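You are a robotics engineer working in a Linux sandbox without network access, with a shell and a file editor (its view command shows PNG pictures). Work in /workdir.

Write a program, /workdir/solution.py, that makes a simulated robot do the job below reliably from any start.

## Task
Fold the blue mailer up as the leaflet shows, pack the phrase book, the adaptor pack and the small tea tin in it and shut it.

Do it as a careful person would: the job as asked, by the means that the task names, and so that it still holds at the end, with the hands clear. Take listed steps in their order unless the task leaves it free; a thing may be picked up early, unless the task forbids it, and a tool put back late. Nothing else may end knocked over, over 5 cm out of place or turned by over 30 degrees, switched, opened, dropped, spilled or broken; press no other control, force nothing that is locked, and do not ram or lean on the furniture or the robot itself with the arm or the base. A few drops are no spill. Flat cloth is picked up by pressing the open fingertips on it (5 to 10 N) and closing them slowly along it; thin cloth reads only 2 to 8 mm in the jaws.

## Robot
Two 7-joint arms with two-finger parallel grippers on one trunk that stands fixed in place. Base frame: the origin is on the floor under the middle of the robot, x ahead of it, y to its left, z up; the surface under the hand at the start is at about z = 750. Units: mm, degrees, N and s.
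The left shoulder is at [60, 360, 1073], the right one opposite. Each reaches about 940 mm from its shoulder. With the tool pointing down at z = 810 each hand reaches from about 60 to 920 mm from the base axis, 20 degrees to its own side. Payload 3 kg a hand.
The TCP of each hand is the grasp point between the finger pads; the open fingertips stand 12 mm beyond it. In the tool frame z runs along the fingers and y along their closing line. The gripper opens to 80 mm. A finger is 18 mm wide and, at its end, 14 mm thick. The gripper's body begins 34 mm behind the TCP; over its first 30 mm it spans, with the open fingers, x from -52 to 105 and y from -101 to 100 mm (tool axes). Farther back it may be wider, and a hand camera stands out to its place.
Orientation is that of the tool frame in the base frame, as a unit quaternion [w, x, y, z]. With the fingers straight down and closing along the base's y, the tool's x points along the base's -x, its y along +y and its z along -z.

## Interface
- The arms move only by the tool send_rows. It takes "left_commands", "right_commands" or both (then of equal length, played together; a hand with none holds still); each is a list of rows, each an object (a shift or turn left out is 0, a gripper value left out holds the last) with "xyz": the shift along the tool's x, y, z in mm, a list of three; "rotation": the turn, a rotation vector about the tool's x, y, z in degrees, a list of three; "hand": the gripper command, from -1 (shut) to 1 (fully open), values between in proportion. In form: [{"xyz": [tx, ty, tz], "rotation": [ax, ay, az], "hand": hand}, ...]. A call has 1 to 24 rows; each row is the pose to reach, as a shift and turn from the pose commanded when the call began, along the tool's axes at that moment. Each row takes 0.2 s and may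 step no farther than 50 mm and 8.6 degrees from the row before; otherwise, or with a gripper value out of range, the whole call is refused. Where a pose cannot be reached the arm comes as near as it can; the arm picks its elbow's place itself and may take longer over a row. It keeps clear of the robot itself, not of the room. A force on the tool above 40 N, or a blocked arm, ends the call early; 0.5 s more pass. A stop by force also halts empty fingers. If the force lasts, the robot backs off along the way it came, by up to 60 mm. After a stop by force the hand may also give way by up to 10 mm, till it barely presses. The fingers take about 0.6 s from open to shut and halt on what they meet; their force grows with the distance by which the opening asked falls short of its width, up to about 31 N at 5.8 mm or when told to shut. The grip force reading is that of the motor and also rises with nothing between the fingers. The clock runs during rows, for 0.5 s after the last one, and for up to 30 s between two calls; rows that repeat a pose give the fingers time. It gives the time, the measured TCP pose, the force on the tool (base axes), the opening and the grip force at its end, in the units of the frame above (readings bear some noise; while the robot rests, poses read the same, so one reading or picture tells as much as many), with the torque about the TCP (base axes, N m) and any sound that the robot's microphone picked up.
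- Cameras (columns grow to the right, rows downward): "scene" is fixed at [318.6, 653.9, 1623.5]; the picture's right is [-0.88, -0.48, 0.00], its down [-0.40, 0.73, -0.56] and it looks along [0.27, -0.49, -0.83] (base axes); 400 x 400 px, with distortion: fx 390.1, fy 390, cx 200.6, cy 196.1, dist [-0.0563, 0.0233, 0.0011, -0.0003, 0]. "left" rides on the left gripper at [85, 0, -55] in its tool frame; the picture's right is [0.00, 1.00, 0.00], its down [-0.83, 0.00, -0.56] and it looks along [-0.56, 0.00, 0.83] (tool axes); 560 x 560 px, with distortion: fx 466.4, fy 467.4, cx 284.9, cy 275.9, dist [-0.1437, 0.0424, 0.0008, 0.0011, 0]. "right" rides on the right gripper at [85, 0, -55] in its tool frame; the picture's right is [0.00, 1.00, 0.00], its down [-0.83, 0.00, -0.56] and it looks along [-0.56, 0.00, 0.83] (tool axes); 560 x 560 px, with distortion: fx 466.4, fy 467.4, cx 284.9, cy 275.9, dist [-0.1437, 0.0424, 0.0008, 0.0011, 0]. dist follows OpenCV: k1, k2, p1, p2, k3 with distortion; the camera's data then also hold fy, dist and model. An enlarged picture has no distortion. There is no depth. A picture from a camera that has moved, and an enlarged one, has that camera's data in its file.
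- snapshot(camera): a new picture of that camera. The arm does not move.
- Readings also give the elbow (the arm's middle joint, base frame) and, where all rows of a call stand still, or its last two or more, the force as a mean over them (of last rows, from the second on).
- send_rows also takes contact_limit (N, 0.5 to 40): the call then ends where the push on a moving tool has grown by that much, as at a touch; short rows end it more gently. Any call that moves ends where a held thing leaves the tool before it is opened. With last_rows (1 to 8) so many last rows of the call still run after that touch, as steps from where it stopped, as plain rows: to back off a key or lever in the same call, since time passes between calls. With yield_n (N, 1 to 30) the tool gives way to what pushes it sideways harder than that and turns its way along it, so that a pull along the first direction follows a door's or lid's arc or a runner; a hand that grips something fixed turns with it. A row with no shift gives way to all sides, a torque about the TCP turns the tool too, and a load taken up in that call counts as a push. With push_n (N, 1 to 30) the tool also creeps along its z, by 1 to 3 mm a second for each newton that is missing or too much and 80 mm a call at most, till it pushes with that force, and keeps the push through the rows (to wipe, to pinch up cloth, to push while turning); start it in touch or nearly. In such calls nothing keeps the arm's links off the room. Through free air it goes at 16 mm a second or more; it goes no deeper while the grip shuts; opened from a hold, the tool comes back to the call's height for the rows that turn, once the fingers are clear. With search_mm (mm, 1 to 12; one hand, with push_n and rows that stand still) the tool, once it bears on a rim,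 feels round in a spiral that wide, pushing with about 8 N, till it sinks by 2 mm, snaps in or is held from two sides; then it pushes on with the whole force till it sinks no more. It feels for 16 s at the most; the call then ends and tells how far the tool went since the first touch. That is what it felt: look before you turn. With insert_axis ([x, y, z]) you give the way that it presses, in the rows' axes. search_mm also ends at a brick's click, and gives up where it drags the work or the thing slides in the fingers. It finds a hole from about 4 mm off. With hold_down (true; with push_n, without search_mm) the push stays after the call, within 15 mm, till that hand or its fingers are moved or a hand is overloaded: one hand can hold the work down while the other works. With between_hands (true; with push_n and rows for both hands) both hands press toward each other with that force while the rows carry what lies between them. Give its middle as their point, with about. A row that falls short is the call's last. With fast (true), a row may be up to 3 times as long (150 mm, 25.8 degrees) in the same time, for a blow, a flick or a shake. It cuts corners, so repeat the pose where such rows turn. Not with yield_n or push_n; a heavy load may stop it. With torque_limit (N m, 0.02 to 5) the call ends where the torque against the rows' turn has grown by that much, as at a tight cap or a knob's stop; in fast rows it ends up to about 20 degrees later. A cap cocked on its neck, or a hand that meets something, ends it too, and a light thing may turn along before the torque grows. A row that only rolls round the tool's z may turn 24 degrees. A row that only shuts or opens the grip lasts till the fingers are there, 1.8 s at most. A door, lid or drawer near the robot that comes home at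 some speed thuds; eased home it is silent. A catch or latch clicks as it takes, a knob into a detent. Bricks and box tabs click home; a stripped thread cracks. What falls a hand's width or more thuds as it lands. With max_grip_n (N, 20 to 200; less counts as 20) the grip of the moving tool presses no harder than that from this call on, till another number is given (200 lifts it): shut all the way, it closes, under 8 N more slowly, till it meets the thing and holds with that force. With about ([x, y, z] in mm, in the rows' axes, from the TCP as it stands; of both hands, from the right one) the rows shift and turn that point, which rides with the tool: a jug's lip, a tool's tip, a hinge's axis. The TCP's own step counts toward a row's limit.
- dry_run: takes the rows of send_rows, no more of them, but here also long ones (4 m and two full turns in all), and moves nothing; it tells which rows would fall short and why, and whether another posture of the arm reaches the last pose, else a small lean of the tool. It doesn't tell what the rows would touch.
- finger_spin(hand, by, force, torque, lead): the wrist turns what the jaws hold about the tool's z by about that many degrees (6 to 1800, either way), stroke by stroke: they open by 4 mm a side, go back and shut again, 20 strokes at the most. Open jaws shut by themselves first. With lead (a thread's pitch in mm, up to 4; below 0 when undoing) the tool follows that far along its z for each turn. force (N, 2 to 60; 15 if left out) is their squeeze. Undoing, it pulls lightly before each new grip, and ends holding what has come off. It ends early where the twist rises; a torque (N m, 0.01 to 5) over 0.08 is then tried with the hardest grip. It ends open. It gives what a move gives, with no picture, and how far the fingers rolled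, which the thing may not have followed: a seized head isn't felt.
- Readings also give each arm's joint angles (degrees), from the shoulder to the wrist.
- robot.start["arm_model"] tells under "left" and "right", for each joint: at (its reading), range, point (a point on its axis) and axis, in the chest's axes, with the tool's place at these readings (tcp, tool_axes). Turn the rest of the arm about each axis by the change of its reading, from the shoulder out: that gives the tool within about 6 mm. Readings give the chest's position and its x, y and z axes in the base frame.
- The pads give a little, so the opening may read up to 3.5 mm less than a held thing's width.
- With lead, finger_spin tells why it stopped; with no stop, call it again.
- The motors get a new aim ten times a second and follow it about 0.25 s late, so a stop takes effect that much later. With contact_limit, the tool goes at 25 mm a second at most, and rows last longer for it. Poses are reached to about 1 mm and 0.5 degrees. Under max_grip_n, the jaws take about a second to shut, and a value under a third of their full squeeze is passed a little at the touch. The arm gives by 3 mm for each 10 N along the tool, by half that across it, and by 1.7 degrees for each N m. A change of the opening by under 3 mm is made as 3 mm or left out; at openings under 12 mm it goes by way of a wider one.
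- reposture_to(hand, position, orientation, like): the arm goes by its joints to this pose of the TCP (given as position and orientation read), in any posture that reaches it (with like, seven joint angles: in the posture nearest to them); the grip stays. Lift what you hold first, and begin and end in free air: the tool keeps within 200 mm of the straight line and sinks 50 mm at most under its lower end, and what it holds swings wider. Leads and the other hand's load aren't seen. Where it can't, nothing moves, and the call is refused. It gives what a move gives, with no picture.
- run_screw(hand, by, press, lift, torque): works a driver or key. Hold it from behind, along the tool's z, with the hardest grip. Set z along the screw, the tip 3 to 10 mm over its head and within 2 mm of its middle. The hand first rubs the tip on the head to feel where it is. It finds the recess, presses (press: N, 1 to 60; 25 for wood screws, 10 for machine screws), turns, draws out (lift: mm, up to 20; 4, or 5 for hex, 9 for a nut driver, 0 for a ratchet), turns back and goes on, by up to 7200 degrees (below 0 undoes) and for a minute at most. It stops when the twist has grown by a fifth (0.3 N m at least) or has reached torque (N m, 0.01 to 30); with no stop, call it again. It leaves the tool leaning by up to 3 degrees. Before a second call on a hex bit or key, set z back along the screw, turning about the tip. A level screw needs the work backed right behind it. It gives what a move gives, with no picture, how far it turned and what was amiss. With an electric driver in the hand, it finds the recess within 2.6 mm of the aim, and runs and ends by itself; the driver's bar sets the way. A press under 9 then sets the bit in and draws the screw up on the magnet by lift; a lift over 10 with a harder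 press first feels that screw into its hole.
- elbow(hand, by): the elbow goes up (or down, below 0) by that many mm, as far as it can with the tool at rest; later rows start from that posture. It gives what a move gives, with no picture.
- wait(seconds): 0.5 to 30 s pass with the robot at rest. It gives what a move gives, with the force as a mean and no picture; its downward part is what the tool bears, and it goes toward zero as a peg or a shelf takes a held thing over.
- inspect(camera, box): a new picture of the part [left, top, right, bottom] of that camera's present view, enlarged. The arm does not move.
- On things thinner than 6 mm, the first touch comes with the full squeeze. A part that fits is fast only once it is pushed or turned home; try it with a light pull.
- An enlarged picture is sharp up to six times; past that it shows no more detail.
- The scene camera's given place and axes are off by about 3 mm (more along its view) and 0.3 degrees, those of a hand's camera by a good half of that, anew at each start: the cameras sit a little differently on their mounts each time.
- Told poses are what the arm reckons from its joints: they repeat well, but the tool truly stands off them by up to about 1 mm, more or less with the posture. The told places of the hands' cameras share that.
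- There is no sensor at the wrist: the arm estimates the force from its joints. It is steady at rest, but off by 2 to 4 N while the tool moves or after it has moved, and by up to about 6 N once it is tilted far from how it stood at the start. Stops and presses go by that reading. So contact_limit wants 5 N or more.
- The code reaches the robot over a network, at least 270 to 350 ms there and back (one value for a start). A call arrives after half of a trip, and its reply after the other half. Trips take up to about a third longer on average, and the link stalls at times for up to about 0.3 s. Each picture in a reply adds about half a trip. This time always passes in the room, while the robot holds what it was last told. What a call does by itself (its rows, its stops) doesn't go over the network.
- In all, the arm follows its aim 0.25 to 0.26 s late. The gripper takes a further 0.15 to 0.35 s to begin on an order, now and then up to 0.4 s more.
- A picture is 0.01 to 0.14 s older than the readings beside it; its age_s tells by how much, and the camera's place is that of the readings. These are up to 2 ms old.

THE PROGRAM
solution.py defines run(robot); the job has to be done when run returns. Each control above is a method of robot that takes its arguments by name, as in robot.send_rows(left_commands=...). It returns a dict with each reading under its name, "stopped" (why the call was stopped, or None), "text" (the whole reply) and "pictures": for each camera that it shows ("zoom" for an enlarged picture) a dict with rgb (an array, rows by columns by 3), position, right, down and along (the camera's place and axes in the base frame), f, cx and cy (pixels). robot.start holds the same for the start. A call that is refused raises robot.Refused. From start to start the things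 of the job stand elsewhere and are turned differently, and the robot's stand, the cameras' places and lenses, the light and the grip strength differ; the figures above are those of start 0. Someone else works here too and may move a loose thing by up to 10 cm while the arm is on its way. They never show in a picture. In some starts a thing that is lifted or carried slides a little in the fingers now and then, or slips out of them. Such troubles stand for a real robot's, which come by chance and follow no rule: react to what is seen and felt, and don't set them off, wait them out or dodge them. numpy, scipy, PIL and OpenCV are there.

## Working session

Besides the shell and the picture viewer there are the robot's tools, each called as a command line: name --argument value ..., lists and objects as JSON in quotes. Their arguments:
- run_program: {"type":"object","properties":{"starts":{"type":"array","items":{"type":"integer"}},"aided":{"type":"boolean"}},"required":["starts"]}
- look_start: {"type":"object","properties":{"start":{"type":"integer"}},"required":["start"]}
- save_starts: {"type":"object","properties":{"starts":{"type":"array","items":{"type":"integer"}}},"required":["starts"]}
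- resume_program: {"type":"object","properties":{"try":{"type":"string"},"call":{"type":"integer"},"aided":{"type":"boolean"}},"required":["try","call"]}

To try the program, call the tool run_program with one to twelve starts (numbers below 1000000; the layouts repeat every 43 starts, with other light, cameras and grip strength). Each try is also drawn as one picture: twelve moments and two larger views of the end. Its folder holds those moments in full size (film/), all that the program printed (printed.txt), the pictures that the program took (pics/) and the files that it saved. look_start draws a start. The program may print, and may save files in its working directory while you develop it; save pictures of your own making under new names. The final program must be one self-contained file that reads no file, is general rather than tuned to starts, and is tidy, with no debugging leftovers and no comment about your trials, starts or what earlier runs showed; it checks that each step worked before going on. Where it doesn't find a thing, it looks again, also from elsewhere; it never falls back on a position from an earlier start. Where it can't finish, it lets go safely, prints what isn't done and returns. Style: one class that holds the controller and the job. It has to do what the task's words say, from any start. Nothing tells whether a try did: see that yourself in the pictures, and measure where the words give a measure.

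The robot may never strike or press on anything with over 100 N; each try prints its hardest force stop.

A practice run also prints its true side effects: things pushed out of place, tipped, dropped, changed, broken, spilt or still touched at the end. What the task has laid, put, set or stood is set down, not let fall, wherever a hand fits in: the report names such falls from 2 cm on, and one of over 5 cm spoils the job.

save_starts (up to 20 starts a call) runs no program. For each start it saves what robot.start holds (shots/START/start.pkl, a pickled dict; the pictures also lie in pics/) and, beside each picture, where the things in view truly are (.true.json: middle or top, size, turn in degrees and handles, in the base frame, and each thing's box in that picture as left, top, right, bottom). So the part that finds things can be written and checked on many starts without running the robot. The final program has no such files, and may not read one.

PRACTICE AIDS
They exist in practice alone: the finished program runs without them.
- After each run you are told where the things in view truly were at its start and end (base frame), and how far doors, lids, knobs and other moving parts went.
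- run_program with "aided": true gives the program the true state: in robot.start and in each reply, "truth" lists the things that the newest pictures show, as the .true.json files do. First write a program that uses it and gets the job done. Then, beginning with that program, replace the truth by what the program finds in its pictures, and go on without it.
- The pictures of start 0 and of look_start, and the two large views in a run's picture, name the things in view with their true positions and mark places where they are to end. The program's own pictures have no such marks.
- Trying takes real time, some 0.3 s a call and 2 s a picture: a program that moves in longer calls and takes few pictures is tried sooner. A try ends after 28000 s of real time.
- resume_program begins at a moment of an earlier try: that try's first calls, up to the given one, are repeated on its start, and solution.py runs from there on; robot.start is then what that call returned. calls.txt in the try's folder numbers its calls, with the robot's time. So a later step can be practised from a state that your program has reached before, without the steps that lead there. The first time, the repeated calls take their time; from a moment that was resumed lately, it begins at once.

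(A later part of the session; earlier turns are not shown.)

```bash
cd /workdir; cat src/c_vision.py src/d_look.py src/e_hold.py
```

```text
    # ------------------------------------------------------------------ seeing the mailer

    @staticmethod
    def frames(state):
        """Axes and origins that carry each panel from the flat blank into the base frame."""
        placed = {'floor': (rotation(Z * state['yaw']), vec(state['x'], state['y'], TABLE))}
        for name in JOINTS:
            panel = PANELS[name]
            R, t = placed[panel.parent]
            if state[name]:
                hinge, bend = panel.hinge + HALF * Z, rotation(panel.axis * state[name])
                R, t = R @ bend, R @ (hinge - bend @ hinge) + t
            placed[name] = R, t
        return [np.array(column) for column in zip(*placed.values())]

    @staticmethod
    def camera(view, state):
        """Place and axes of a view, with what is known of the camera's seat on its mount."""
        error = vec(*(state[key] for key in MOUNT[view.hand]))
        return view.origin + view.axes @ error[:3], view.axes @ rotation(error[3:])

    def project(self, view, state, points):
        origin, axes = self.camera(view, state)
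        local = (points - origin) @ axes
        return FOCAL * local[..., :2] / np.maximum(local[..., 2:], 1) + (PIXELS - 1) / 2

    @staticmethod
    def rays(axes, pixels):
        flat = (pixels - (PIXELS - 1) / 2) / FOCAL
        rays = np.concatenate([flat, np.ones_like(flat[..., :1])], axis=-1) @ axes.T
        return rays / np.linalg.norm(rays, axis=-1, keepdims=True)

    @staticmethod
    def sample(image, pixels):
        pixels = pixels.astype(np.float32)
        return cv2.remap(image, pixels[..., 0], pixels[..., 1], cv2.INTER_LINEAR)

    def robot_shapes(self, viewer):
        """Capsules round the parts of the robot that a hand's camera may see."""
        for hand in SIDES:
            p, R, width = self.measured(hand)
            parts = [((0, s * (width / 2 + 7), 5), (0, s * (width / 2 + 14), -34), 16) for s in (-1, 1)]
            if hand != viewer:
                parts += [((0, -78, -58), (0, 78, -58), 34), ((0, -75, -90), (0, 75, -90), 36),
                          ((-35, 0, -62), (92, 0, -62), 28), ((0, 0, -110), (0, 0, -230), 62)]
                yield p - 220 * R[:, 2], vec(*self.reading[f'{hand}_elbow']), 110
            for a, b, radius in parts:
                yield p + R @ vec(*a), p + R @ vec(*b), radius

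    def picture(self, hand):
        """A picture without distortion, scaled so that the table is white."""
        shot = self.robot.snapshot(camera=hand)['pictures'][hand]
        lens = np.array([[shot['f'], 0, shot['cx']], [0, shot['fy'], shot['cy']], [0, 0, 1]])
        pinhole = np.array([[FOCAL, 0, (PIXELS - 1) / 2], [0, FOCAL, (PIXELS - 1) / 2], [0, 0, 1]])
        maps = cv2.initUndistortRectifyMap(lens, vec(*shot['dist']), None, pinhole, (PIXELS, PIXELS),
                                           cv2.CV_32FC1)
        rgb = cv2.remap(np.float32(shot['rgb']), *maps, cv2.INTER_LINEAR)
        known = cv2.remap(np.ones(shot['rgb'].shape[:2], np.float32), *maps, cv2.INTER_LINEAR) > 0.99

        origin = vec(*shot['position'])
        axes = np.column_stack([shot['right'], shot['down'], shot['along']])
        small = PIXELS // COARSE
        rays = self.rays(axes, np.dstack(np.mgrid[:small, :small][::-1]) * COARSE + (COARSE - 1) / 2)
        hidden = np.zeros((small, small), bool)
        for a, b, radius in self.robot_shapes(hand):
            for centre in np.linspace(a, b, int(np.linalg.norm(b - a) / radius * 3) + 2) - origin:
                along = np.maximum(rays @ centre, 0)
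                hidden |= centre @ centre - along ** 2 < radius ** 2
        known &= ~hidden.repeat(COARSE, axis=0).repeat(COARSE, axis=1)

        red = rgb[..., 0][known]
        rgb /= np.median(rgb[known][red >= np.percentile(red, 70)], axis=0)
        smooth = cv2.GaussianBlur(rgb, (0, 0), 0.6)
        tint = (smooth[..., 2] - smooth[..., 0]) / (smooth[..., 2] + smooth[..., 0] + 0.12)
        blue = np.clip((tint - 0.08) / 0.22, 0, 1)
        vote = np.where(known, np.maximum(2 * blue - 1, -np.clip(smooth[..., 0] / 0.3, 0, 1)), 0)
        evidence = cv2.resize(np.float32(vote), (small, small), interpolation=cv2.INTER_AREA)
        return View(hand, origin, axes, rgb, blue, np.float32(known), evidence)

    def silhouette(self, view, state, frames):
        corners = np.concatenate([c @ R.T + t for c, R, t in zip(CORNERS, *frames)])
        pixels = (self.project(view, state, corners) - (COARSE - 1) / 2) / COARSE
        pixels = np.int32(np.round(np.clip(pixels, -500, 500) * 16))
        mask, first = np.zeros(view.evidence.shape, np.uint8), 0
        for panel in CORNERS:
            cv2.fillConvexPoly(mask, pixels[first:first + len(panel)], 1, shift=4)
            first += len(panel)
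        return mask

    def overlap(self, views, state):
        frames = self.frames(state)
        return sum(float(view.evidence[self.silhouette(view, state, frames) > 0].sum()) for view in views)

    def search(self, views, start, spread):
        """The state within the spread whose silhouette covers the most blue and the least else."""
        def merit(state):
            strayed = sum(((state[key] - start[key]) / width) ** 2 for key, width in spread.items())
            return self.overlap(views, state) - 25 * strayed

        moves = [{key: width} for key, width in spread.items()]
        moves += [{key: width / 2, PANELS[key].parent: -width / 4} for key, width in spread.items()
                  if key in JOINTS and PANELS[key].parent in spread and width > 10]
        best = start
        for scale, count in ((1, 17), (0.5, 9), (0.25, 7), (0.12, 7)):
            for move in moves:
                best = max(({**best, **{key: best[key] + f * by for key, by in move.items()}}
                            for f in np.linspace(-scale, scale, count)), key=merit)
        return best

    @staticmethod
    def depth(frames, origin, rays):
        """How far each ray goes before it meets a panel."""
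        nearest = np.full(len(rays), np.inf)
        for bounds, R, t in zip(BOUNDS, *frames):
            start, along = (origin - t) @ R, rays @ R
            reach = (HALF - start[2]) / np.where(abs(along[:, 2]) < 1e-6, 1e-6, along[:, 2])
            flat = start[:2] + along[:, :2] * reach[:, None]
            hit = (reach > 0) & (flat @ bounds[:, :2].T + bounds[:, 2] < 0).all(axis=1)
            nearest = np.where(hit, np.minimum(nearest, reach), nearest)
        return nearest

    def match_edges(self, view, state, reach):
        """Pair the rim points that should show as the end of the blue with such ends in the picture."""
        frames = self.frames(state)
        origin, axes = self.camera(view, state)
        R, t = frames[0][RIM_PANEL], frames[1][RIM_PANEL]
        normal, out = R[:, :, 2], np.einsum('nij,nj->ni', R, RIM_OUT)
        sight = np.einsum('nij,nj->ni', R, RIM_POINT) + t - origin
        distance = np.linalg.norm(sight, axis=1)
        facing = -(sight * normal).sum(axis=1) / distance
        local = RIM_POINT + np.outer(np.sign(facing), HALF * Z)
        points = np.einsum('nij,nj->ni', R, local) + t

        pixel = self.project(view, state, points)
        along = self.project(view, state, points + np.cross(normal, out)) - pixel
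        across = along[:, ::-1] * (1, -1) / (np.linalg.norm(along, axis=1, keepdims=True) + 1e-9)
        outward = ((self.project(view, state, points + out) - pixel) * across).sum(axis=1)
        across *= np.sign(outward)[:, None]
        cut_face = self.project(view, state, points - normal * np.sign(facing)[:, None] * CARD) - pixel
        shows_cut = RIM_CUT & ((cut_face * across).sum(axis=1) > 1.8)
        alone = np.all([np.isinf(self.depth(frames, origin, self.rays(axes, pixel + by * across)))
                        for by in (1.5, 5)], axis=0)
        wrapped = [list(PANELS).index(f'{side} {part}') for side in self.locked for part in SIDE_PARTS[2:]]
        in_sight = (self.depth(frames, origin, self.rays(axes, pixel)) > distance - 8) & ~np.isin(RIM_PANEL, wrapped)

        offsets = np.arange(-reach - 1.5, reach + 1.6, 0.5)
        lines = pixel[:, None] + across[:, None] * offsets[:, None]
        usable = (in_sight & (alone | shows_cut) & (abs(outward) > 0.15)
                  & (self.sample(view.known, lines).min(axis=1) > 0.9))
        blue = self.sample(view.blue, lines)
        drop, offsets = blue[:, :-6] - blue[:, 6:], offsets[3:-3]
        peak = offsets[np.argmax(drop * np.exp(-0.5 * (offsets / reach) ** 2), axis=1)]
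        weight = np.clip(drop, 0, 1) ** 2 * (abs(offsets - peak[:, None]) <= 2.5)
        offset = weight @ offsets / (weight.sum(axis=1) + 1e-9)
        found = usable & (weight.max(axis=1) > 0.2)
        return dict(panel=RIM_PANEL[found], local=local[found], across=across[found],
                    goal=(pixel + across * offset[:, None])[found], usable=usable,
                    close=found & (abs(offset) < 1.8), alone=alone)

    def refine(self, views, start, prior, sigma):
        """Fit the model's edges to the pictures; also tell what share of its outline was found."""
        def misses(state):
            R, t = self.frames(state)
            return np.concatenate([
                ((self.project(view, state, np.einsum('nij,nj->ni', R[m['panel']], m['local'])
                               + t[m['panel']]) - m['goal']) * m['across']).sum(axis=1)
                for view, m in zip(views, matches)])

        state, stiffness = dict(start), 1 / vec(*sigma.values()) ** 2
        for reach in (9, 7, 5, 4, 3, 3):
            matches = [self.match_edges(view, state, reach) for view in views]
            miss = misses(state)
            slope = np.column_stack([(misses({**state, key: state[key] + 0.05}) - miss) / 0.05
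                                     for key in sigma])
            strayed, change = vec(*(state[key] - prior[key] for key in sigma)), np.zeros(len(sigma))
            for _ in range(4):
                weighted = slope.T / (1 + ((miss + slope @ change) / (0.3 * reach)) ** 2) / 4
                change = -np.linalg.solve(weighted @ slope + np.diag(stiffness),
                                          weighted @ miss + stiffness * strayed)
            state.update({key: state[key] + by for key, by in zip(sigma, change)})
        found = sum((m['close'] & m['alone']).sum() for m in matches)
        return state, found / max(sum((m['usable'] & m['alone']).sum() for m in matches), 60)

    def fit(self, views, start, shift=8, unsure=()):
        """The state that explains the pictures best, near a guess, and the share of outline found."""
        loose = [key for key in JOINTS if key in self.loose_joints()]
        spread = {'x': shift, 'y': shift, 'yaw': shift / 3, **{key: 90 for key in loose if key in unsure}}
        sigma = {'x': 10, 'y': 10, 'yaw': 5, **{key: 25 if key in unsure else 3 for key in loose}}
        for view in views:
            sigma.update(zip(MOUNT[view.hand], self.mount_doubt * vec(1, 1, 1, 0.1, 0.1, 0.1)))
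        rough = self.search(views, start, spread)
        prior = {**start, 'x': rough['x'], 'y': rough['y'], 'yaw': rough['yaw']}
        return max((self.refine(views, guess, prior, sigma) for guess in (start, rough)),
                   key=lambda result: result[1])

    def refit(self, views):
        """Fit the mailer where the largest blue patch lies, turned any way."""
        view = max(views, key=lambda v: (v.evidence > 0).sum())
        count, _, stats, centres = cv2.connectedComponentsWithStats(np.uint8(view.evidence > 0))
        if count < 2:
            return self.state, 0
        origin, axes = self.camera(view, self.state)
        ray = self.rays(axes, centres[1 + np.argmax(stats[1:, cv2.CC_STAT_AREA])] * COARSE)
        x, y, _ = origin + ray * (TABLE - origin[2]) / min(ray[2], -0.2)
        guesses = [self.search(views, {**self.state, 'x': x, 'y': y, 'yaw': self.state['yaw'] + turn},
                               {'x': 160, 'y': 160, 'yaw': 30}) for turn in range(-180, 180, 30)]
        guesses.sort(key=lambda state: -self.overlap(views, state))
        return max((self.fit(views, guess, 20, self.unsure) for guess in guesses[:2]),
                   key=lambda result: result[1])

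    def expect(self, angles):
        """Note how the creases should now stand; the next look checks them."""
        self.state.update(angles)
        self.unsure |= set(angles)

    def adopt(self, state):
        self.state.update({key: state[key] for key in ['x', 'y', *JOINTS]},
                          yaw=(state['yaw'] + 225) % 360 - 225)
        self.unsure = set()

    @staticmethod
    def viewpoint(target, camera, lean=0, distance=390):
        """The pose from which a hand's camera looks at a point of the base frame."""
        R = aim(camera, lean)
        sight = R @ vec(-sin(CAMERA_TILT), 0, cos(CAMERA_TILT))
        return Pose(target - distance * sight - R @ CAMERA_PLACE, R, 80)

    def overhead(self, hand, x, y, distance=460):
        self.travel(hand, self.viewpoint(vec(x, y, TABLE), 180, -CAMERA_TILT, distance))
        return self.picture(hand)

    def park(self, hand):
        """Take a hand aside, out of the other one's way."""
        self.let_go(hand)
        self.travel(hand, Pose(vec(430, WORK_Y - 400 * SIDES[hand], TABLE + 270), aim(-90 * SIDES[hand]), 80))

    def look(self, *hands, focus=(0, 20, 0)):
        """Bring the model up to date from the hands' own sides; search anew where it doesn't fit."""
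        for distance in (410, 440, 470):
            target = self.at(focus, np.eye(3), TCP).p
            for hand in hands:
                self.travel(hand, self.viewpoint(target, -90 * SIDES[hand], 10, distance))
            views = [self.picture(hand) for hand in hands]
            fits = [self.fit(views, self.state, unsure=self.unsure)]
            if fits[0][1] < 0.75:
                fits += [self.refit(views), self.fit(views, fits[0][0], 20, self.loose_joints())]
            state, share = max(fits, key=lambda result: result[1])
            moved = np.hypot(state['x'] - self.state['x'], state['y'] - self.state['y'])
            if share > 0.55:
                self.adopt(state)
                if moved < 50:
                    return
        raise RuntimeError('the mailer does not show as expected')

    def loose_joints(self):
        """The creases that have been worked on and that no locked side holds."""
        fixed = {f'{side} {part}' for side in self.locked for part in SIDE_PARTS}
        if self.locked:
            fixed |= {'front', 'back'}
        return {key for key in JOINTS if self.state[key] or key in self.unsure} - fixed

    def find_blank(self):
        """Look down on the table till the flat blank is found; give that picture."""
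        spots = [(self.state['x'], self.state['y'])] if self.state['x'] else []
        for spot in spots + [(500, 130), (500, 350), (520, -60), (680, 130)]:
            view = self.overhead('left', *spot)
            state, share = self.refit([view])
            if share > 0.7:
                self.adopt(state)
                return view
        raise RuntimeError('no flat blue mailer is in sight')

    def top_view(self, view, image, centre, half, z, scale=1.0):
        """An image of the view laid on a level plane; rows run along the base's x, columns along y."""
        steps = np.arange(-half * scale, half * scale + 1) / scale
        x, y = np.meshgrid(centre[0] + steps, centre[1] + steps, indexing='ij')
        return self.sample(image, self.project(view, self.state, np.dstack([x, y, np.full_like(x, z)])))

    def choose_work_place(self):
        """Find the table's edge and the first obstacle behind the blank; the work goes between them."""
        middle, half = np.clip(self.state['x'], 450, 620), 320
        view = self.overhead('left', middle, WORK_Y, 480)
        blank = self.silhouette(view, self.state, self.frames(self.state))
        blank = cv2.dilate(blank, np.ones((7, 7), np.uint8)).repeat(COARSE, axis=0).repeat(COARSE, axis=1)
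        light, known, blank = (self.top_view(view, np.float32(image), (middle, WORK_Y), half, TABLE)
                               for image in (np.log(view.rgb[..., 1] + 0.05), view.known, blank))
        light = cv2.GaussianBlur(light, (0, 0), 1.2)
        known = cv2.erode(known, np.ones((13, 13), np.uint8)) > 0.9
        step = abs(np.roll(light, 3, axis=0) - np.roll(light, -3, axis=0))
        blocked = (~known | (step > 0.12) & (blank < 0.1))[:, half - 110:half + 110]
        near = middle - np.percentile(np.argmax(blocked[half::-1], axis=0), 50)
        far = middle + np.percentile(np.argmax(blocked[half:], axis=0), 25)
        self.work_x = max(near + 110, min(465, far - 290))

    def calibrate(self):
        """Find how the hand cameras sit on their mounts, from two views each of the flat blank."""
        views = []
        for hand in SIDES:
            self.park(OTHER[hand])
            target = self.at((0, 60 - 30 * SIDES[hand], 0), np.eye(3), TCP).p
            for camera, lean in ((180, -15), (-90 * SIDES[hand], 10)):
                self.hover(hand, self.viewpoint(target, camera, lean, 380))
                views.append(self.picture(hand))
        state, share = self.fit(views, self.state)
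        if share < 0.85:
            raise RuntimeError('the views of the blank disagree')
        self.state.update(state)
        self.mount_doubt = 0.4

    # ------------------------------------------------------------------ holding the mailer

    def let_go(self, hand, anyhow=False):
        """End a hold: take the load off, open the jaws and back out along the fingers."""
        if self.holding[hand] or anyhow:
            self.holding[hand] = None
            pose = self.measured(hand)
            if pose.p[2] < TABLE + 230:
                self.move(hand, pose._replace(width=None), step=3)
                if self.reading[f'{hand}_grasp_force'] > 3:
                    self.grip(hand, min(pose.width + 22, 80))
                self.hover(hand, self.drawn_back(pose._replace(width=None), 75), step=20)

    def on_floor(self, x, y, height, camera, lean):
        """One fingertip at a height over the flat card; the other one stays clear of it."""
        R = aim(camera, lean, 10)
        corner = min(((5, s * (15 + FINGER), 8) for s in (1, -1)), key=lambda point: (R @ point)[2])
        return self.at((x, y, CARD + 4 + height), R, corner, 30)

    def drag(self):
        """Slide the flat blank toward the work place: aside under one fingertip, then round under two."""
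        start = dict(self.state)
        shift = vec(self.work_x - start['x'], WORK_Y - start['y'])
        distance = np.linalg.norm(shift)
        if distance > 70:
            turn, spots = 0, {'left': vec(0, 60)}
        else:
            turn = np.clip(-start['yaw'], -70, 70)
            across = polar(90 - start['yaw'] - turn / 2)
            spots = {hand: vec(0, 10) - 115 * s * across for hand, s in SIDES.items()}

        def poses(*heights):
            return {hand: [self.on_floor(*spot, height, -90 * SIDES[hand] - self.state['yaw'], 15)
                           for height in heights] for hand, spot in spots.items()}

        for hand, way in poses(100, 12).items():
            self.hover(hand, *way)
        self.move_both(poses(3, -1, -4), step=3)
        ways = {hand: [] for hand in spots}
        for f in sweep(0, 1, int(max(distance / 15, abs(turn) / 5)) + 2):
            self.state.update(x=start['x'] + shift[0] * f, y=start['y'] + shift[1] * f,
                              yaw=start['yaw'] + turn * f)
            for hand, way in poses(-4).items():
                ways[hand] += way
        self.move_both({hand: ways[hand] + way for hand, way in poses(-4, 30, 100).items()})
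        self.park('right')
        self.find_blank()

    def pin(self, hand, x, y, lean, force, focus=(0, 20, 0)):
        """Hold the floor down with one fingertip, and see with the other hand that it is the floor."""
        if self.holding[hand] == ('floor', x, y):
            return

        def pose(height):
            return self.on_floor(x, y, height, -90 * SIDES[hand], lean)

        if self.holding[hand]:
            self.move(hand, self.drawn_back(self.measured(hand), 12))
        else:
            self.move(hand, pose(110))
        self.holding[hand] = 'floor', x, y
        self.hover(hand, pose(12), step=25)
        unloaded = self.reading[f'{hand}_wrist_force'][2]
        self.move(hand, pose(3), pose(-1), pose(-3), pose(-5), step=6)
        give = self.measured(hand).p[2] - self.target[hand].p[2]
        stiffness = np.clip((self.reading[f'{hand}_wrist_force'][2] - unloaded) / max(give, 0.1), 1.8, 3.5)
        self.move(hand, pose(give - 5 - force / stiffness), step=3)
        self.look(OTHER[hand], focus=focus)
        if np.linalg.norm((pose(0).p - self.measured(hand).p)[:2]) > 15:
            raise RuntimeError('the mailer is not where the finger holds it')

    def on_front_wall(self, x, angle, lean, reach=48):
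        R = rotation(X * (90 - angle)) @ aim(0 if x > 0 else 180, lean)
        return self.at(vec(x, -56.5, HALF) + reach * rising(180 - angle), R, TCP)

    def clamp(self, hand, x, lean):
        """Pinch the front wall, stand it upright and bear down on it."""
        if self.holding[hand] == ('front', x):
            return
        self.let_go(hand)
        angle = self.state['front']
        self.move(hand, self.on_front_wall(x, angle, lean, 130), width=30)
        self.reading = self.robot.elbow(hand=hand, by=300)
        self.hover(hand, self.on_front_wall(x, angle, lean, 80))
        self.holding[hand] = 'front', x
        self.move(hand, self.on_front_wall(x, angle, lean), step=12)
        self.pinch(hand, 'front wall')
        self.state['front'] = max(angle, 88)
        upright = self.on_front_wall(x, self.state['front'], lean)
        self.move(hand, upright, self.shifted(upright, 0, 0, -4), step=2)

    def hold_back_wall(self):
        """Pinch the flat right ear of the back wall, stand the wall upright and bear down."""
        if self.holding['right'] == 'back':
            return
        self.let_go('right')
        angle = self.state['back']
        tilt = min(90 - angle, 15)

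        def pose(angle, tilt, shift=(0, 0, 0), width=None):
            return self.at(vec(128, 56.5, HALF) + 30 * rising(angle) + shift,
                           rotation(-X * tilt) @ aim(0, 25), TCP, width)

        self.hover('right', pose(angle, 0, (60, -60, 110), 50), pose(angle, 0, (45, -12, 20)))
        self.holding['right'] = 'back'
        self.move('right', pose(angle, 0, (0, -12, 0)), pose(angle, tilt, width=20), step=15)
        self.pinch('right', 'back ear')
        self.move('right', pose((angle + 90) / 2, tilt / 2, (0, 0, -1)), pose(90, 0, (0, 0, -2)),
                  pose(90, 0, (0, 0, -6)), step=2.5)
        self.expect({'back': 90, 'front': 84})

    def turn_round(self):
        """Turn the mailer by its front wall till its sides face the hands."""
        self.park('left')
        self.clamp('right', 45, 16)
        start, way = dict(self.state), []
        goal = {'x': self.work_x, 'y': WORK_Y, 'yaw': -90}
        for f in (1 - cos(sweep(0, 180, 24))) / 2:
            self.state.update({key: start[key] + (goal[key] - start[key]) * f for key in goal})
            way.append(self.shifted(self.on_front_wall(45, self.state['front'], 16), 0, 0, -0.5))
        self.move('right', way[0], step=2)
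        self.move('right', *way[1:])
        self.let_go('right')
        self.expect({'front': 85, 'back': 80})
        self.look('left', 'right')
```

```bash
cd /workdir; cat src/f_fold.py src/g_lid.py
```

```text
    # ------------------------------------------------------------------ walls

    def point(self, panel, x, y):
        """Where a point of the flat blank is now, in the mailer's frame."""
        R, t = (part[list(PANELS).index(panel)] for part in self.frames({**self.state, 'x': 0, 'y': 0, 'yaw': 0}))
        return R @ vec(x, y, HALF) + t - TABLE * Z

    def lift_edge(self, hand, root, out, R, face, width, arc):
        """Lift a flat flap by the friction of a finger's outer face, pressed against its edge.

        The arc lists the face's reach from the root and its height; it starts inside the edge.
        """
        def pose(reach, height):
            return self.at(root + out * reach + Z * height, R, face, width)

        def height():
            p, axes, _ = self.measured(hand)
            return (p + axes @ vec(*face))[2] - TABLE

        beside = arc[0][0] + 15
        self.hover(hand, pose(beside + 30, 110), pose(beside, 40), pose(beside, 8))
        self.move(hand, pose(beside, 2), pose(beside, -1.5), step=1.5)
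        level = height() + 0.7
        asked = level
        for _ in range(3):
            self.move(hand, pose(beside - 3, asked))
            if abs(level - height()) < 0.35:
                break
            asked += level - height()
        self.move(hand, pose(arc[0][0], asked), step=3)
        self.move(hand, *(pose(reach, asked + rise) for reach, rise in arc[1:]))
        self.wait(1)
        return pose

    def lift_front(self):
        self.pin('left', -25, 12, 22, 20)
        arc = [(51 * cos(a), 51 * sin(a) + min(a / 10, 1) * 1.5) for a in np.linspace(0, 60, 16)]
        pose = self.lift_edge('right', vec(-25, -56.5, 0), -Y, aim(180, 0, 1.5), (0, 32 + FINGER, 12), 64, arc)
        self.expect({'front': 26})
        self.move('right', pose(36, 56), pose(66, 66), pose(90, 120))
        self.look('right')

    def fold_front(self):
        """Push the lifted front wall over far enough that it springs back to nearly upright."""
        self.pin('left', -25, 12, 22, 20)
        R = aim(-90, 22)

        def pose(angle):
            contact = vec(45, -56.5, HALF) + (57 if angle < 68 else 43) * rising(180 - angle)
            contact += 1.5 * rising(270 - angle)
            pose = self.at(contact, R, (-8.5, 0, np.interp(angle, (68, 135), (9, 11))))
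            room = (pose.p + pose.R @ vec(9, 0, 12))[2] - TABLE - 3
            return self.drawn_back(pose, -min(12, room)) if angle < 68 else pose

        first = min(self.state['front'] - 4, 60)
        self.hover('right', self.shifted(pose(first), 0, -40, 80), self.shifted(pose(first), 0, -15, 25), width=0)
        self.expect({'front': 78})
        self.move('right', self.shifted(pose(first), 0, -10, 0), *map(pose, np.linspace(first, 137, 24)))
        self.wait(3)
        self.move('right', *map(pose, np.linspace(130, 70, 5)), self.at((45, -120, 100), R))
        self.look('right')

    def pin_for_back(self, y):
        if self.holding['left']:
            self.let_go('left')
            self.move('left', self.viewpoint(self.at((0, 140, 0), np.eye(3), TCP).p, 90))
        self.pin('right', 0, y, 10, 22, focus=(0, 140, 0))

    def lift_lid(self):
        """Lift the far edge of the tuck, so that the jaws can get round it."""
        self.pin_for_back(-5)
        arc = []
        for lid in np.linspace(0, 42, 20):
            back, tuck = min(lid * 0.5, 4), min(lid * 0.37, 9)
            edge = 59 * polar(back) + LID_LENGTH * polar(back + lid) + 53 * polar(back + lid + tuck)
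            arc.append(edge * (1 - 5 / np.linalg.norm(edge)))
        pose = self.lift_edge('left', 56.5 * Y, Y, aim(180, 0, -1.5), (0, -FINGER, 12), 0, arc)
        self.expect({'lid': 19})
        self.move('left', *(pose(*arc[i]) for i in (16, 13, 11, 8)), pose(255, 70), pose(260, 130))
        self.look('left', focus=(0, 140, 0))

    def pull_back_wall(self):
        """Pinch the tuck and pull lid and back wall up by it, kept taut."""
        self.pin_for_back(-5)
        edge = self.point('tuck', 0, 278)

        def pose(point, slope, width=None):
            return self.at(point, aim(180, 0, 90 - slope) @ rotation(Y * 15), TCP, width)

        def taut(angle, slope):
            return pose(vec(0, 56.5, HALF) + 168 * rising(angle) + 40 * rising(slope), slope)

        self.hover('left', pose(edge + 110 * rising(55), 48), pose(edge + 45 * rising(45), 48, 36))
        self.move('left', pose(edge + 4 * rising(135) - 14 * rising(45), 48), step=15)
        self.pinch('left', 'tuck')
        self.expect({'back': 37, 'lid': 19, 'tuck': -14})
        self.move('left', taut(14, 48), taut(30, 30), taut(45, 32), step=12)
        self.move('left', taut(55, 38), taut(65, 45), taut(75, 52), taut(87, 58), step=15)
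        self.wait(2)
        self.move('left', taut(75, 52), taut(65, 48), taut(55, 45), step=20)
        self.grip('left', 24)
        self.move('left', self.drawn_back(self.target['left'], 70))
        self.look('left', focus=(0, 140, 0))

    def behind_wall(self, end, y, z):
        """Shut fingers, leaning outward, with their tip at a point outside the front or back wall."""
        return self.at((0, end * y, z), aim(90 * end, 35), (-8.5, 0, 11), 0)

    def fold_back(self):
        """Reach under the lid and push the back wall over."""
        self.pin_for_back(-33)

        def pose(angle):
            contact = vec(56.5, HALF) + 59 * polar(angle) + HALF * polar(angle - 90) - 10 * polar(max(angle, 55))
            return self.behind_wall(1, *contact)

        first = min(self.state['back'], 70) - 2
        self.hover('left', self.behind_wall(1, 300, 150), self.behind_wall(1, 270, 35))
        self.expect({'back': 72, 'lid': -13, 'tuck': -14})
        self.move('left', self.behind_wall(1, 125, 26), pose(first), step=15)
        self.move('left', *map(pose, sweep(first, 138, 22)))
        self.wait(3)
        self.move('left', *map(pose, (125, 110, 95, 80)), self.behind_wall(1, 110, 45), step=20)
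        self.move('left', self.behind_wall(1, 220, 45), self.behind_wall(1, 280, 170))
        self.let_go('right')
        self.look('left', 'right', focus=(0, 70, 0))

    def set_walls(self):
        """Squeeze front and back wall far over between the hands, so that both stay upright."""
        def pose(end, angle, shift=(0, 0)):
            return self.behind_wall(end, *(vec(56.5, HALF) + 46 * polar(angle) + HALF * polar(angle - 90) + shift))

        def both(angles):
            return {'left': [pose(1, a) for a in angles], 'right': [pose(-1, a) for a in angles]}

        self.hover('right', pose(-1, 70, (30, 70)), pose(-1, 70, (15, 0)))
        self.hover('left', self.behind_wall(1, 280, 170), self.behind_wall(1, 220, 45), pose(1, 60, (30, 0)))
        self.expect({'front': 85, 'back': 83, 'lid': -14})
        self.move_both(both((68, 75, 82, 90, 98, 106, 114, 120, 125, 130, 134, 138, 140.5, 143, 145.5, 148)), step=12)
        self.wait(8)
        self.move_both(both((135, 120, 105, 95, 85, 70)))
        self.move_both({'left': [self.behind_wall(1, 220, 45), self.behind_wall(1, 280, 170)],
                        'right': [pose(-1, 70, (30, 10)), pose(-1, 70, (60, 100))]})
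        self.look('left', 'right', focus=(0, 70, 0))

    # ------------------------------------------------------------------ ears and side walls

    def clamp_against(self, hand):
        """Let the other hand hold the box, on its own side, while this one works."""
        other = OTHER[hand]
        if self.holding[other] != ('front', 65 * SIDES[other]):
            self.let_go(other)
            self.let_go(hand)
            self.look('left', 'right')
            self.clamp(other, 65 * SIDES[other], 25 if other == 'right' else 28)
            self.look(hand)

    def fold_ear(self, hand, wall):
        """Sweep an ear round, well past square, with one finger."""
        self.clamp_against(hand)
        s, back, slope = SIDES[hand], wall == 'back', self.state[wall]
        end = 1 if back else -1
        up, inward = vec(0, end * cos(slope), sin(slope)), vec(0, -end * sin(slope), cos(slope))

        def pose(angle, shift=(0, 0, 0)):
            along, push = s * X * cos(angle) + inward * sin(angle), inward * cos(angle) - s * X * sin(angle)
            if back:
                R = aim(-90 + s * np.interp(angle, (0, 100), (90, 0)), np.interp(angle, (0, 40, 100), (28, 22, 12)),
                        s * np.interp(angle, (0, 40, 90), (4, 0, -13)))
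                width, reach = np.interp(angle, (0, 70), (60, 22)), np.interp(angle, (0, 60), (42, 38))
                finger, size = (0, -s * (width + FINGER) / 2, 8), (8, FINGER / 2, 4)
            else:
                R, width, reach, finger, size = aim(-90, 0, -s * 13), 0, 38, (0, 0, 8), (8, FINGER, 4)
            contact = vec(s * 90, end * 56.5, HALF) + 28 * up + reach * along + shift
            return self.at(contact - push * (HALF + abs(R.T @ push) @ size), R, finger, width)

        if back:
            self.hover(hand, pose(-14, (s * 70, -30, 90)), pose(-14, (s * 45, 0, 20)))
        else:
            self.hover(hand, pose(-14, (0, 0, 90)), pose(-14, (0, 0, 50)))
        self.move(hand, pose(-14), step=15)
        self.expect({f'{hand} {wall} ear': 86})
        self.move(hand, *map(pose, sweep(-14, 149, 17)))
        self.wait(6)
        self.move(hand, *map(pose, sweep(149, 70, 5)), pose(70, (0, -10, 50)), pose(70, (s * 20, -20, 110)))
        self.look(hand)

    def lift_side(self, hand):
        """Curl the flat side up by its outer edge, so that a finger fits under it."""
        self.clamp_against(hand)
        s, arc = SIDES[hand], []
        for curl in [*np.linspace(0, 30, 9), *sweep(30, 70, 8)]:
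            wall = min(curl * 0.4, 8)
            edge = 59 * polar(wall) + 7 * polar(wall + curl / 2) + 56 * polar(wall + curl)
            arc.append(edge * (1 - 4 / np.linalg.norm(edge)))
        pose = self.lift_edge(hand, s * 93 * X, s * X, aim(-90, 0, -s * 1.5), (0, s * FINGER, 12), 0, arc)
        self.expect({f'{hand} top': 25})
        self.heard = ''
        self.move(hand, *(pose(*arc[i]) for i in (13, 10, 7)), pose(147, 45), pose(150, 110))
        self.look(hand)

    def at_side(self, hand, x, z, tilt, tip, width):
        """Jaws across a side wall, leaning outward; a point of their closing line lies at x and z."""
        s = SIDES[hand]
        return self.at((s * x, -5, z), aim(-90, 0, -s * tilt), (0, s * tip, 12), width)

    def raise_side(self, hand):
        """Push the outer wall upright by the inner one and lay that over the ears."""
        def under(wall, curl, width, reach=44):
            x, z = (vec(93, HALF) + 59 * polar(wall) + 7 * polar(wall + curl / 2) + 56 * polar(wall + curl)
                    + HALF * polar(wall + curl - 90) - (56 - reach) * polar(max(wall + curl, 75)))
            return self.at_side(hand, x, max(z, 3 + (2 * FINGER + width) * sin(15)), 15, width / 2 + FINGER, width)

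        s, wall = SIDES[hand], np.clip(self.state[f'{hand} wall'], 0, 39)
        curl = self.state[f'{hand} top'] + self.state[f'{hand} inner']
        self.expect({f'{hand} wall': 50, f'{hand} top': 53, f'{hand} inner': 44 * (curl > 70)})
        if curl > 70:
            self.hover(hand, self.at_side(hand, 165, 150, 15, -31, 62), self.at_side(hand, 160, 75, 30, -31, 62))
            self.move(hand, *(self.at_side(hand, *station, -31, 62)
                              for station in ((150, 36, 30), (133, 42, 25), (125, 47, 18))), step=6)
            return
        first = under(wall, min(curl, 45), 0)
        self.hover(hand, self.shifted(first, s * 25, 0, 90), self.shifted(first, s * 14, 0, 15))
        self.move(hand, self.shifted(first, s * 14, 0, 0), first, step=10)
        self.move(hand, *(under(a, np.interp(a, (wall, 40), (min(curl, 45), 45)), 0) for a in sweep(wall, 50, 7)),
                  *(under(a, 45, 10 * i) for i, a in enumerate(sweep(50, 90, 6))))
        self.move(hand, under(90, 50, 56, 36), *(under(90, a, 62, 36) for a in (56, 64, 72, 80, 85)))

    def lock_side(self, hand):
        """Roll a side over its ears, pinch it together and press its tabs into the slots."""
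        def astride(x, z, tilt, width):
            return self.at_side(hand, x, z, tilt, -width / 2, width)

        def upright(z, tilt=0):
            return self.at_side(hand, 89.7, z, tilt, 0, None)

        if hand == 'left':
            self.hold_back_wall()
            self.look(hand)
        else:
            self.clamp_against(hand)
        stood = self.state[f'{hand} wall'] > 78
        if stood:
            self.hover(hand, upright(130), upright(75), width=44)
        else:
            self.raise_side(hand)
            self.move(hand, *(astride(x, 48, 15, width) for x, width in
                              ((122, 57), (117, 52), (112, 47), (107, 42), (102, 38), (99, 34))))
            self.expect({f'{hand} inner': 44})
            self.move(hand, astride(96, 42, 15, 32), step=3)
        self.move(hand, astride(95, 30, 10, 30), astride(95, 21, 5, 26), astride(95, 21, 0, 18), upright(21), step=5)
        self.grip(hand, 0)
        # The tabs drag on the floor; rocking the jaws lets the inner wall ride up till it is flat.
        for _ in range(7):
            if self.reading[f'{hand}_width'] < 11.5:
                break
            self.move(hand, *(upright(21, tilt) for tilt in (3, 6, 9, 9, 6, 3, 0, 0)))
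        if self.grip(hand, 0, force=20) > 11.5:
            raise RuntimeError(f'the {hand} side does not close')
        self.expect({f'{hand} {part}': 90 for part in SIDE_PARTS})
        self.move(hand, upright(9), step=1.5)
        self.move(hand, upright(20), step=3)
        self.grip(hand, 24)
        self.move(hand, upright(72))
        self.grip(hand, 0)
        self.move(hand, upright(62), upright(52), step=2)
        self.move(hand, upright(120))
        self.look(hand)
        if self.state[f'{hand} wall'] > 78 and ('click' in self.heard or stood):
            self.locked.add(hand)
            self.state.update({f'{hand} {part}': 90 for part in SIDE_PARTS}, front=89, back=90)

    # ------------------------------------------------------------------ lid

    def roll_wing(self, hand):
        """Pinch a wing of the lid and roll it inward about its crease."""
        if hand == 'right':
            self.clamp_against(hand)
        else:
            self.clamp_for_lid()
        s, lid = SIDES[hand], self.state['back'] + self.state['lid']

        def pose(angle):
            along = s * X * cos(angle) + rising(lid + 90) * sin(angle)
            R = tool_axes(-rising(lid) * cos(25) - along * sin(25), along * cos(25) - rising(lid) * sin(25))
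            return self.at(LID_HINGE + s * 82 * X + 80 * rising(lid) + 34 * along, R, TCP)

        first = self.state[f'{hand} wing']
        self.hover(hand, self.drawn_back(pose(first), 70), width=40)
        self.move(hand, pose(first), step=15)
        self.pinch(hand, 'wing')
        self.expect({f'{hand} wing': 64, 'lid': self.state['lid']})
        self.move(hand, *map(pose, sweep(first, 112, 20)))
        self.wait(4)
        self.move(hand, *map(pose, sweep(112, 70, 6)))
        self.grip(hand, 20)
        self.move(hand, self.drawn_back(pose(70), 110))
        self.look(hand, focus=(0, 50, 30))

    def clamp_for_lid(self):
        if self.holding['right'] != ('front', 42):
            self.let_go('right')
            self.let_go('left')
            self.look('left', 'right')
            self.clamp('right', 42, 16)
            self.look('left', focus=(0, 50, 30))

    def roll_tuck(self):
        """Pinch the tuck and fold it far over, letting the lid lean back to make room for the hand."""
        self.clamp_for_lid()

        def pose(lid, tuck, back=0):
            point = LID_HINGE - 50 * X + LID_LENGTH * rising(lid) + (48 + back) * rising(lid + tuck)
            return self.at(point, tool_axes(-rising(lid + tuck), -X) @ rotation(Y * -18), TCP)

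        lid, tuck = self.state['back'] + self.state['lid'], self.state['tuck']
        self.hover('left', pose(lid, tuck + 20, 60), width=50)
        self.move('left', pose(lid, tuck + 8, 20), pose(lid, tuck), step=15)
        self.pinch('left', 'tuck')
        self.expect({'lid': -30, 'tuck': 71})
        stations = np.array([(lid, tuck), (60, max(tuck, 50)), (40, 95), (22, 123)])
        self.move('left', *(pose(*angles) for a, b in zip(stations, stations[1:]) for angles in sweep(a, b, 8)))
        self.wait(5)
        self.move('left', *(pose(*angles) for angles in sweep(stations[-1], (75, 72), 11)))
        self.wait(2)
        self.grip('left', 20)
        self.move('left', pose(75, 72, 50), self.shifted(pose(75, 72, 50), -60, 0, 40))
        self.look('left', focus=(0, 50, 30))

    def beside_lid(self, hand, lid, depth, width, gap=0):
        """Jaws from the side, one finger behind the lid and one in front of its wing."""
        s, along, inward = SIDES[hand], rising(lid), rising(lid + 90)
        middle = -s * X * cos(17) + inward * sin(17)
        across = inward * cos(17) + s * X * sin(17)
        R = tool_axes(middle * sin(72) - along * cos(72), -along * sin(72) - middle * cos(72))
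        point = LID_HINGE + s * (82 - depth) * X + 68 * along - inward * (HALF + gap) + across * width / 2
        return self.at(point, R, TIP, width)

    def set_wings(self):
        """Fold both wings till they stay square, and swing the lid forward by them."""
        self.let_go('right')
        self.look('left', 'right', focus=(0, 50, 30))
        lid = self.state['back'] + self.state['lid']

        def both(stations, down=0):
            return {hand: [self.shifted(self.beside_lid(hand, *station), 0, 0, -down) for station in stations]
                    for hand in SIDES}

        def outside(hand, lid):
            s, pose = SIDES[hand], self.beside_lid(hand, lid, -45, 40, 6)
            high = Pose(self.shifted(pose, s * 40, -20, 110).p, self.at(TCP, aim(90 - 90 * s, 30)).R, 40)
            return [high, self.shifted(pose, s * 20, 0, 50), pose]

        for hand in SIDES:
            self.hover(hand, *outside(hand, lid))
        self.expect({'left wing': 95, 'right wing': 95, 'lid': 22})
        self.move_both(both([(lid, depth, 40, 6) for depth in np.linspace(-40, 28, 12)]))
        self.move_both(both([(lid, 28, width, gap) for width, gap in ((36, 4), (32, 2), (28, 1), (23, 0), (19, 0),
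                                                                      (15, 0), (15, 0))]))
        self.move_both(both([(angle, 28, 15) for angle in sweep(lid, 138, 18)], down=3))
        self.wait(4)
        self.move_both(both([(angle, 28, 15) for angle in sweep(138, 114, 6)], down=1))
        self.move_both(both([(114, *station) for station in ((28, 24, 1), (28, 30, 3), (10, 32, 4), (-45, 32, 6))]),
                       step=10)
        self.move_both({hand: outside(hand, 114)[1::-1] for hand in SIDES})
        self.look('left', 'right', focus=(0, 20, 30))

    def over_lid(self, point, pointing, width, finger):
        """Jaws from above, with the front (1) or the rear (-1) fingertip on a point of the lid or the tuck."""
        down = rising(pointing)
        R = tool_axes(down * cos(18) - X * sin(18), X * cos(18) + down * sin(18))
        return self.at(point - 40 * X + finger * rising(pointing + 90) * width / 2, R, TIP, width)

    def on_tuck(self, lid, tuck):
        """Jaws round the tuck's crease: one fingertip on the tuck, the other on or above the lid."""
        half = (180 - tuck) / 2
        point = LID_HINGE + LID_LENGTH * rising(lid) + 28 * rising(lid + tuck) + HALF * rising(lid + tuck - 90)
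        return self.over_lid(point, max(lid + 180 - half, 290), 56 * sin(half) + CARD * cos(half), 1)

    def on_lid(self, lid, pointing=275, width=54):
        point = LID_HINGE + (LID_LENGTH - 28) * rising(lid) + HALF * rising(lid - 90)
        return self.over_lid(point, pointing, width, -1)

    def shut(self):
        """Steer the tuck in behind the front wall and press the lid home; the left hand backs the box."""
        def backstop(gap, *shift):
            R = rotation(X * -35) @ rotation(Y * -38) @ aim(90)
            return self.shifted(self.at((-58, 58 + gap, 40), R, (-8, -30 - FINGER, 11), 60), *shift)

        lid, tuck = self.state['back'] + self.state['lid'], self.state['tuck']
        self.park('right')
        self.hover('left', backstop(50, -60, 0, 110), backstop(12, 0, 0, 0))
        self.holding['left'] = 'behind'
        self.move('left', backstop(0.5, 0, 0, 0), step=3)
        first = self.on_tuck(lid, tuck) if lid < 158 else self.on_lid(158)
        self.hover('right', self.shifted(first, 90, -40, 50), self.shifted(first, 4, -5, 12))
        self.expect({'lid': 90, 'tuck': 88})
        self.move('right', first, step=4)
        if lid < 158:
            stations = np.array([(lid, tuck), (np.clip(lid, 136, 150), 88), (np.clip(lid, 140, 150), 120), (158, 120)])
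            for a, b in zip(stations, stations[1:]):
                self.move('right', *(self.on_tuck(*angles) for angles in sweep(a, b, 10)))
            self.move('right', *(self.on_lid(158, *jaws) for jaws in sweep((308, 30), (275, 54), 7)))
        self.move('right', *map(self.on_lid, sweep(158, 185, 12)))
        self.move('right', self.on_lid(178), self.shifted(self.on_lid(178), 10, 0, 70))
        self.park('right')
        self.holding['left'] = None
        self.move('left', backstop(12, 0, 0, 0), backstop(50, -60, 0, 110))
        self.look('left', 'right')
```

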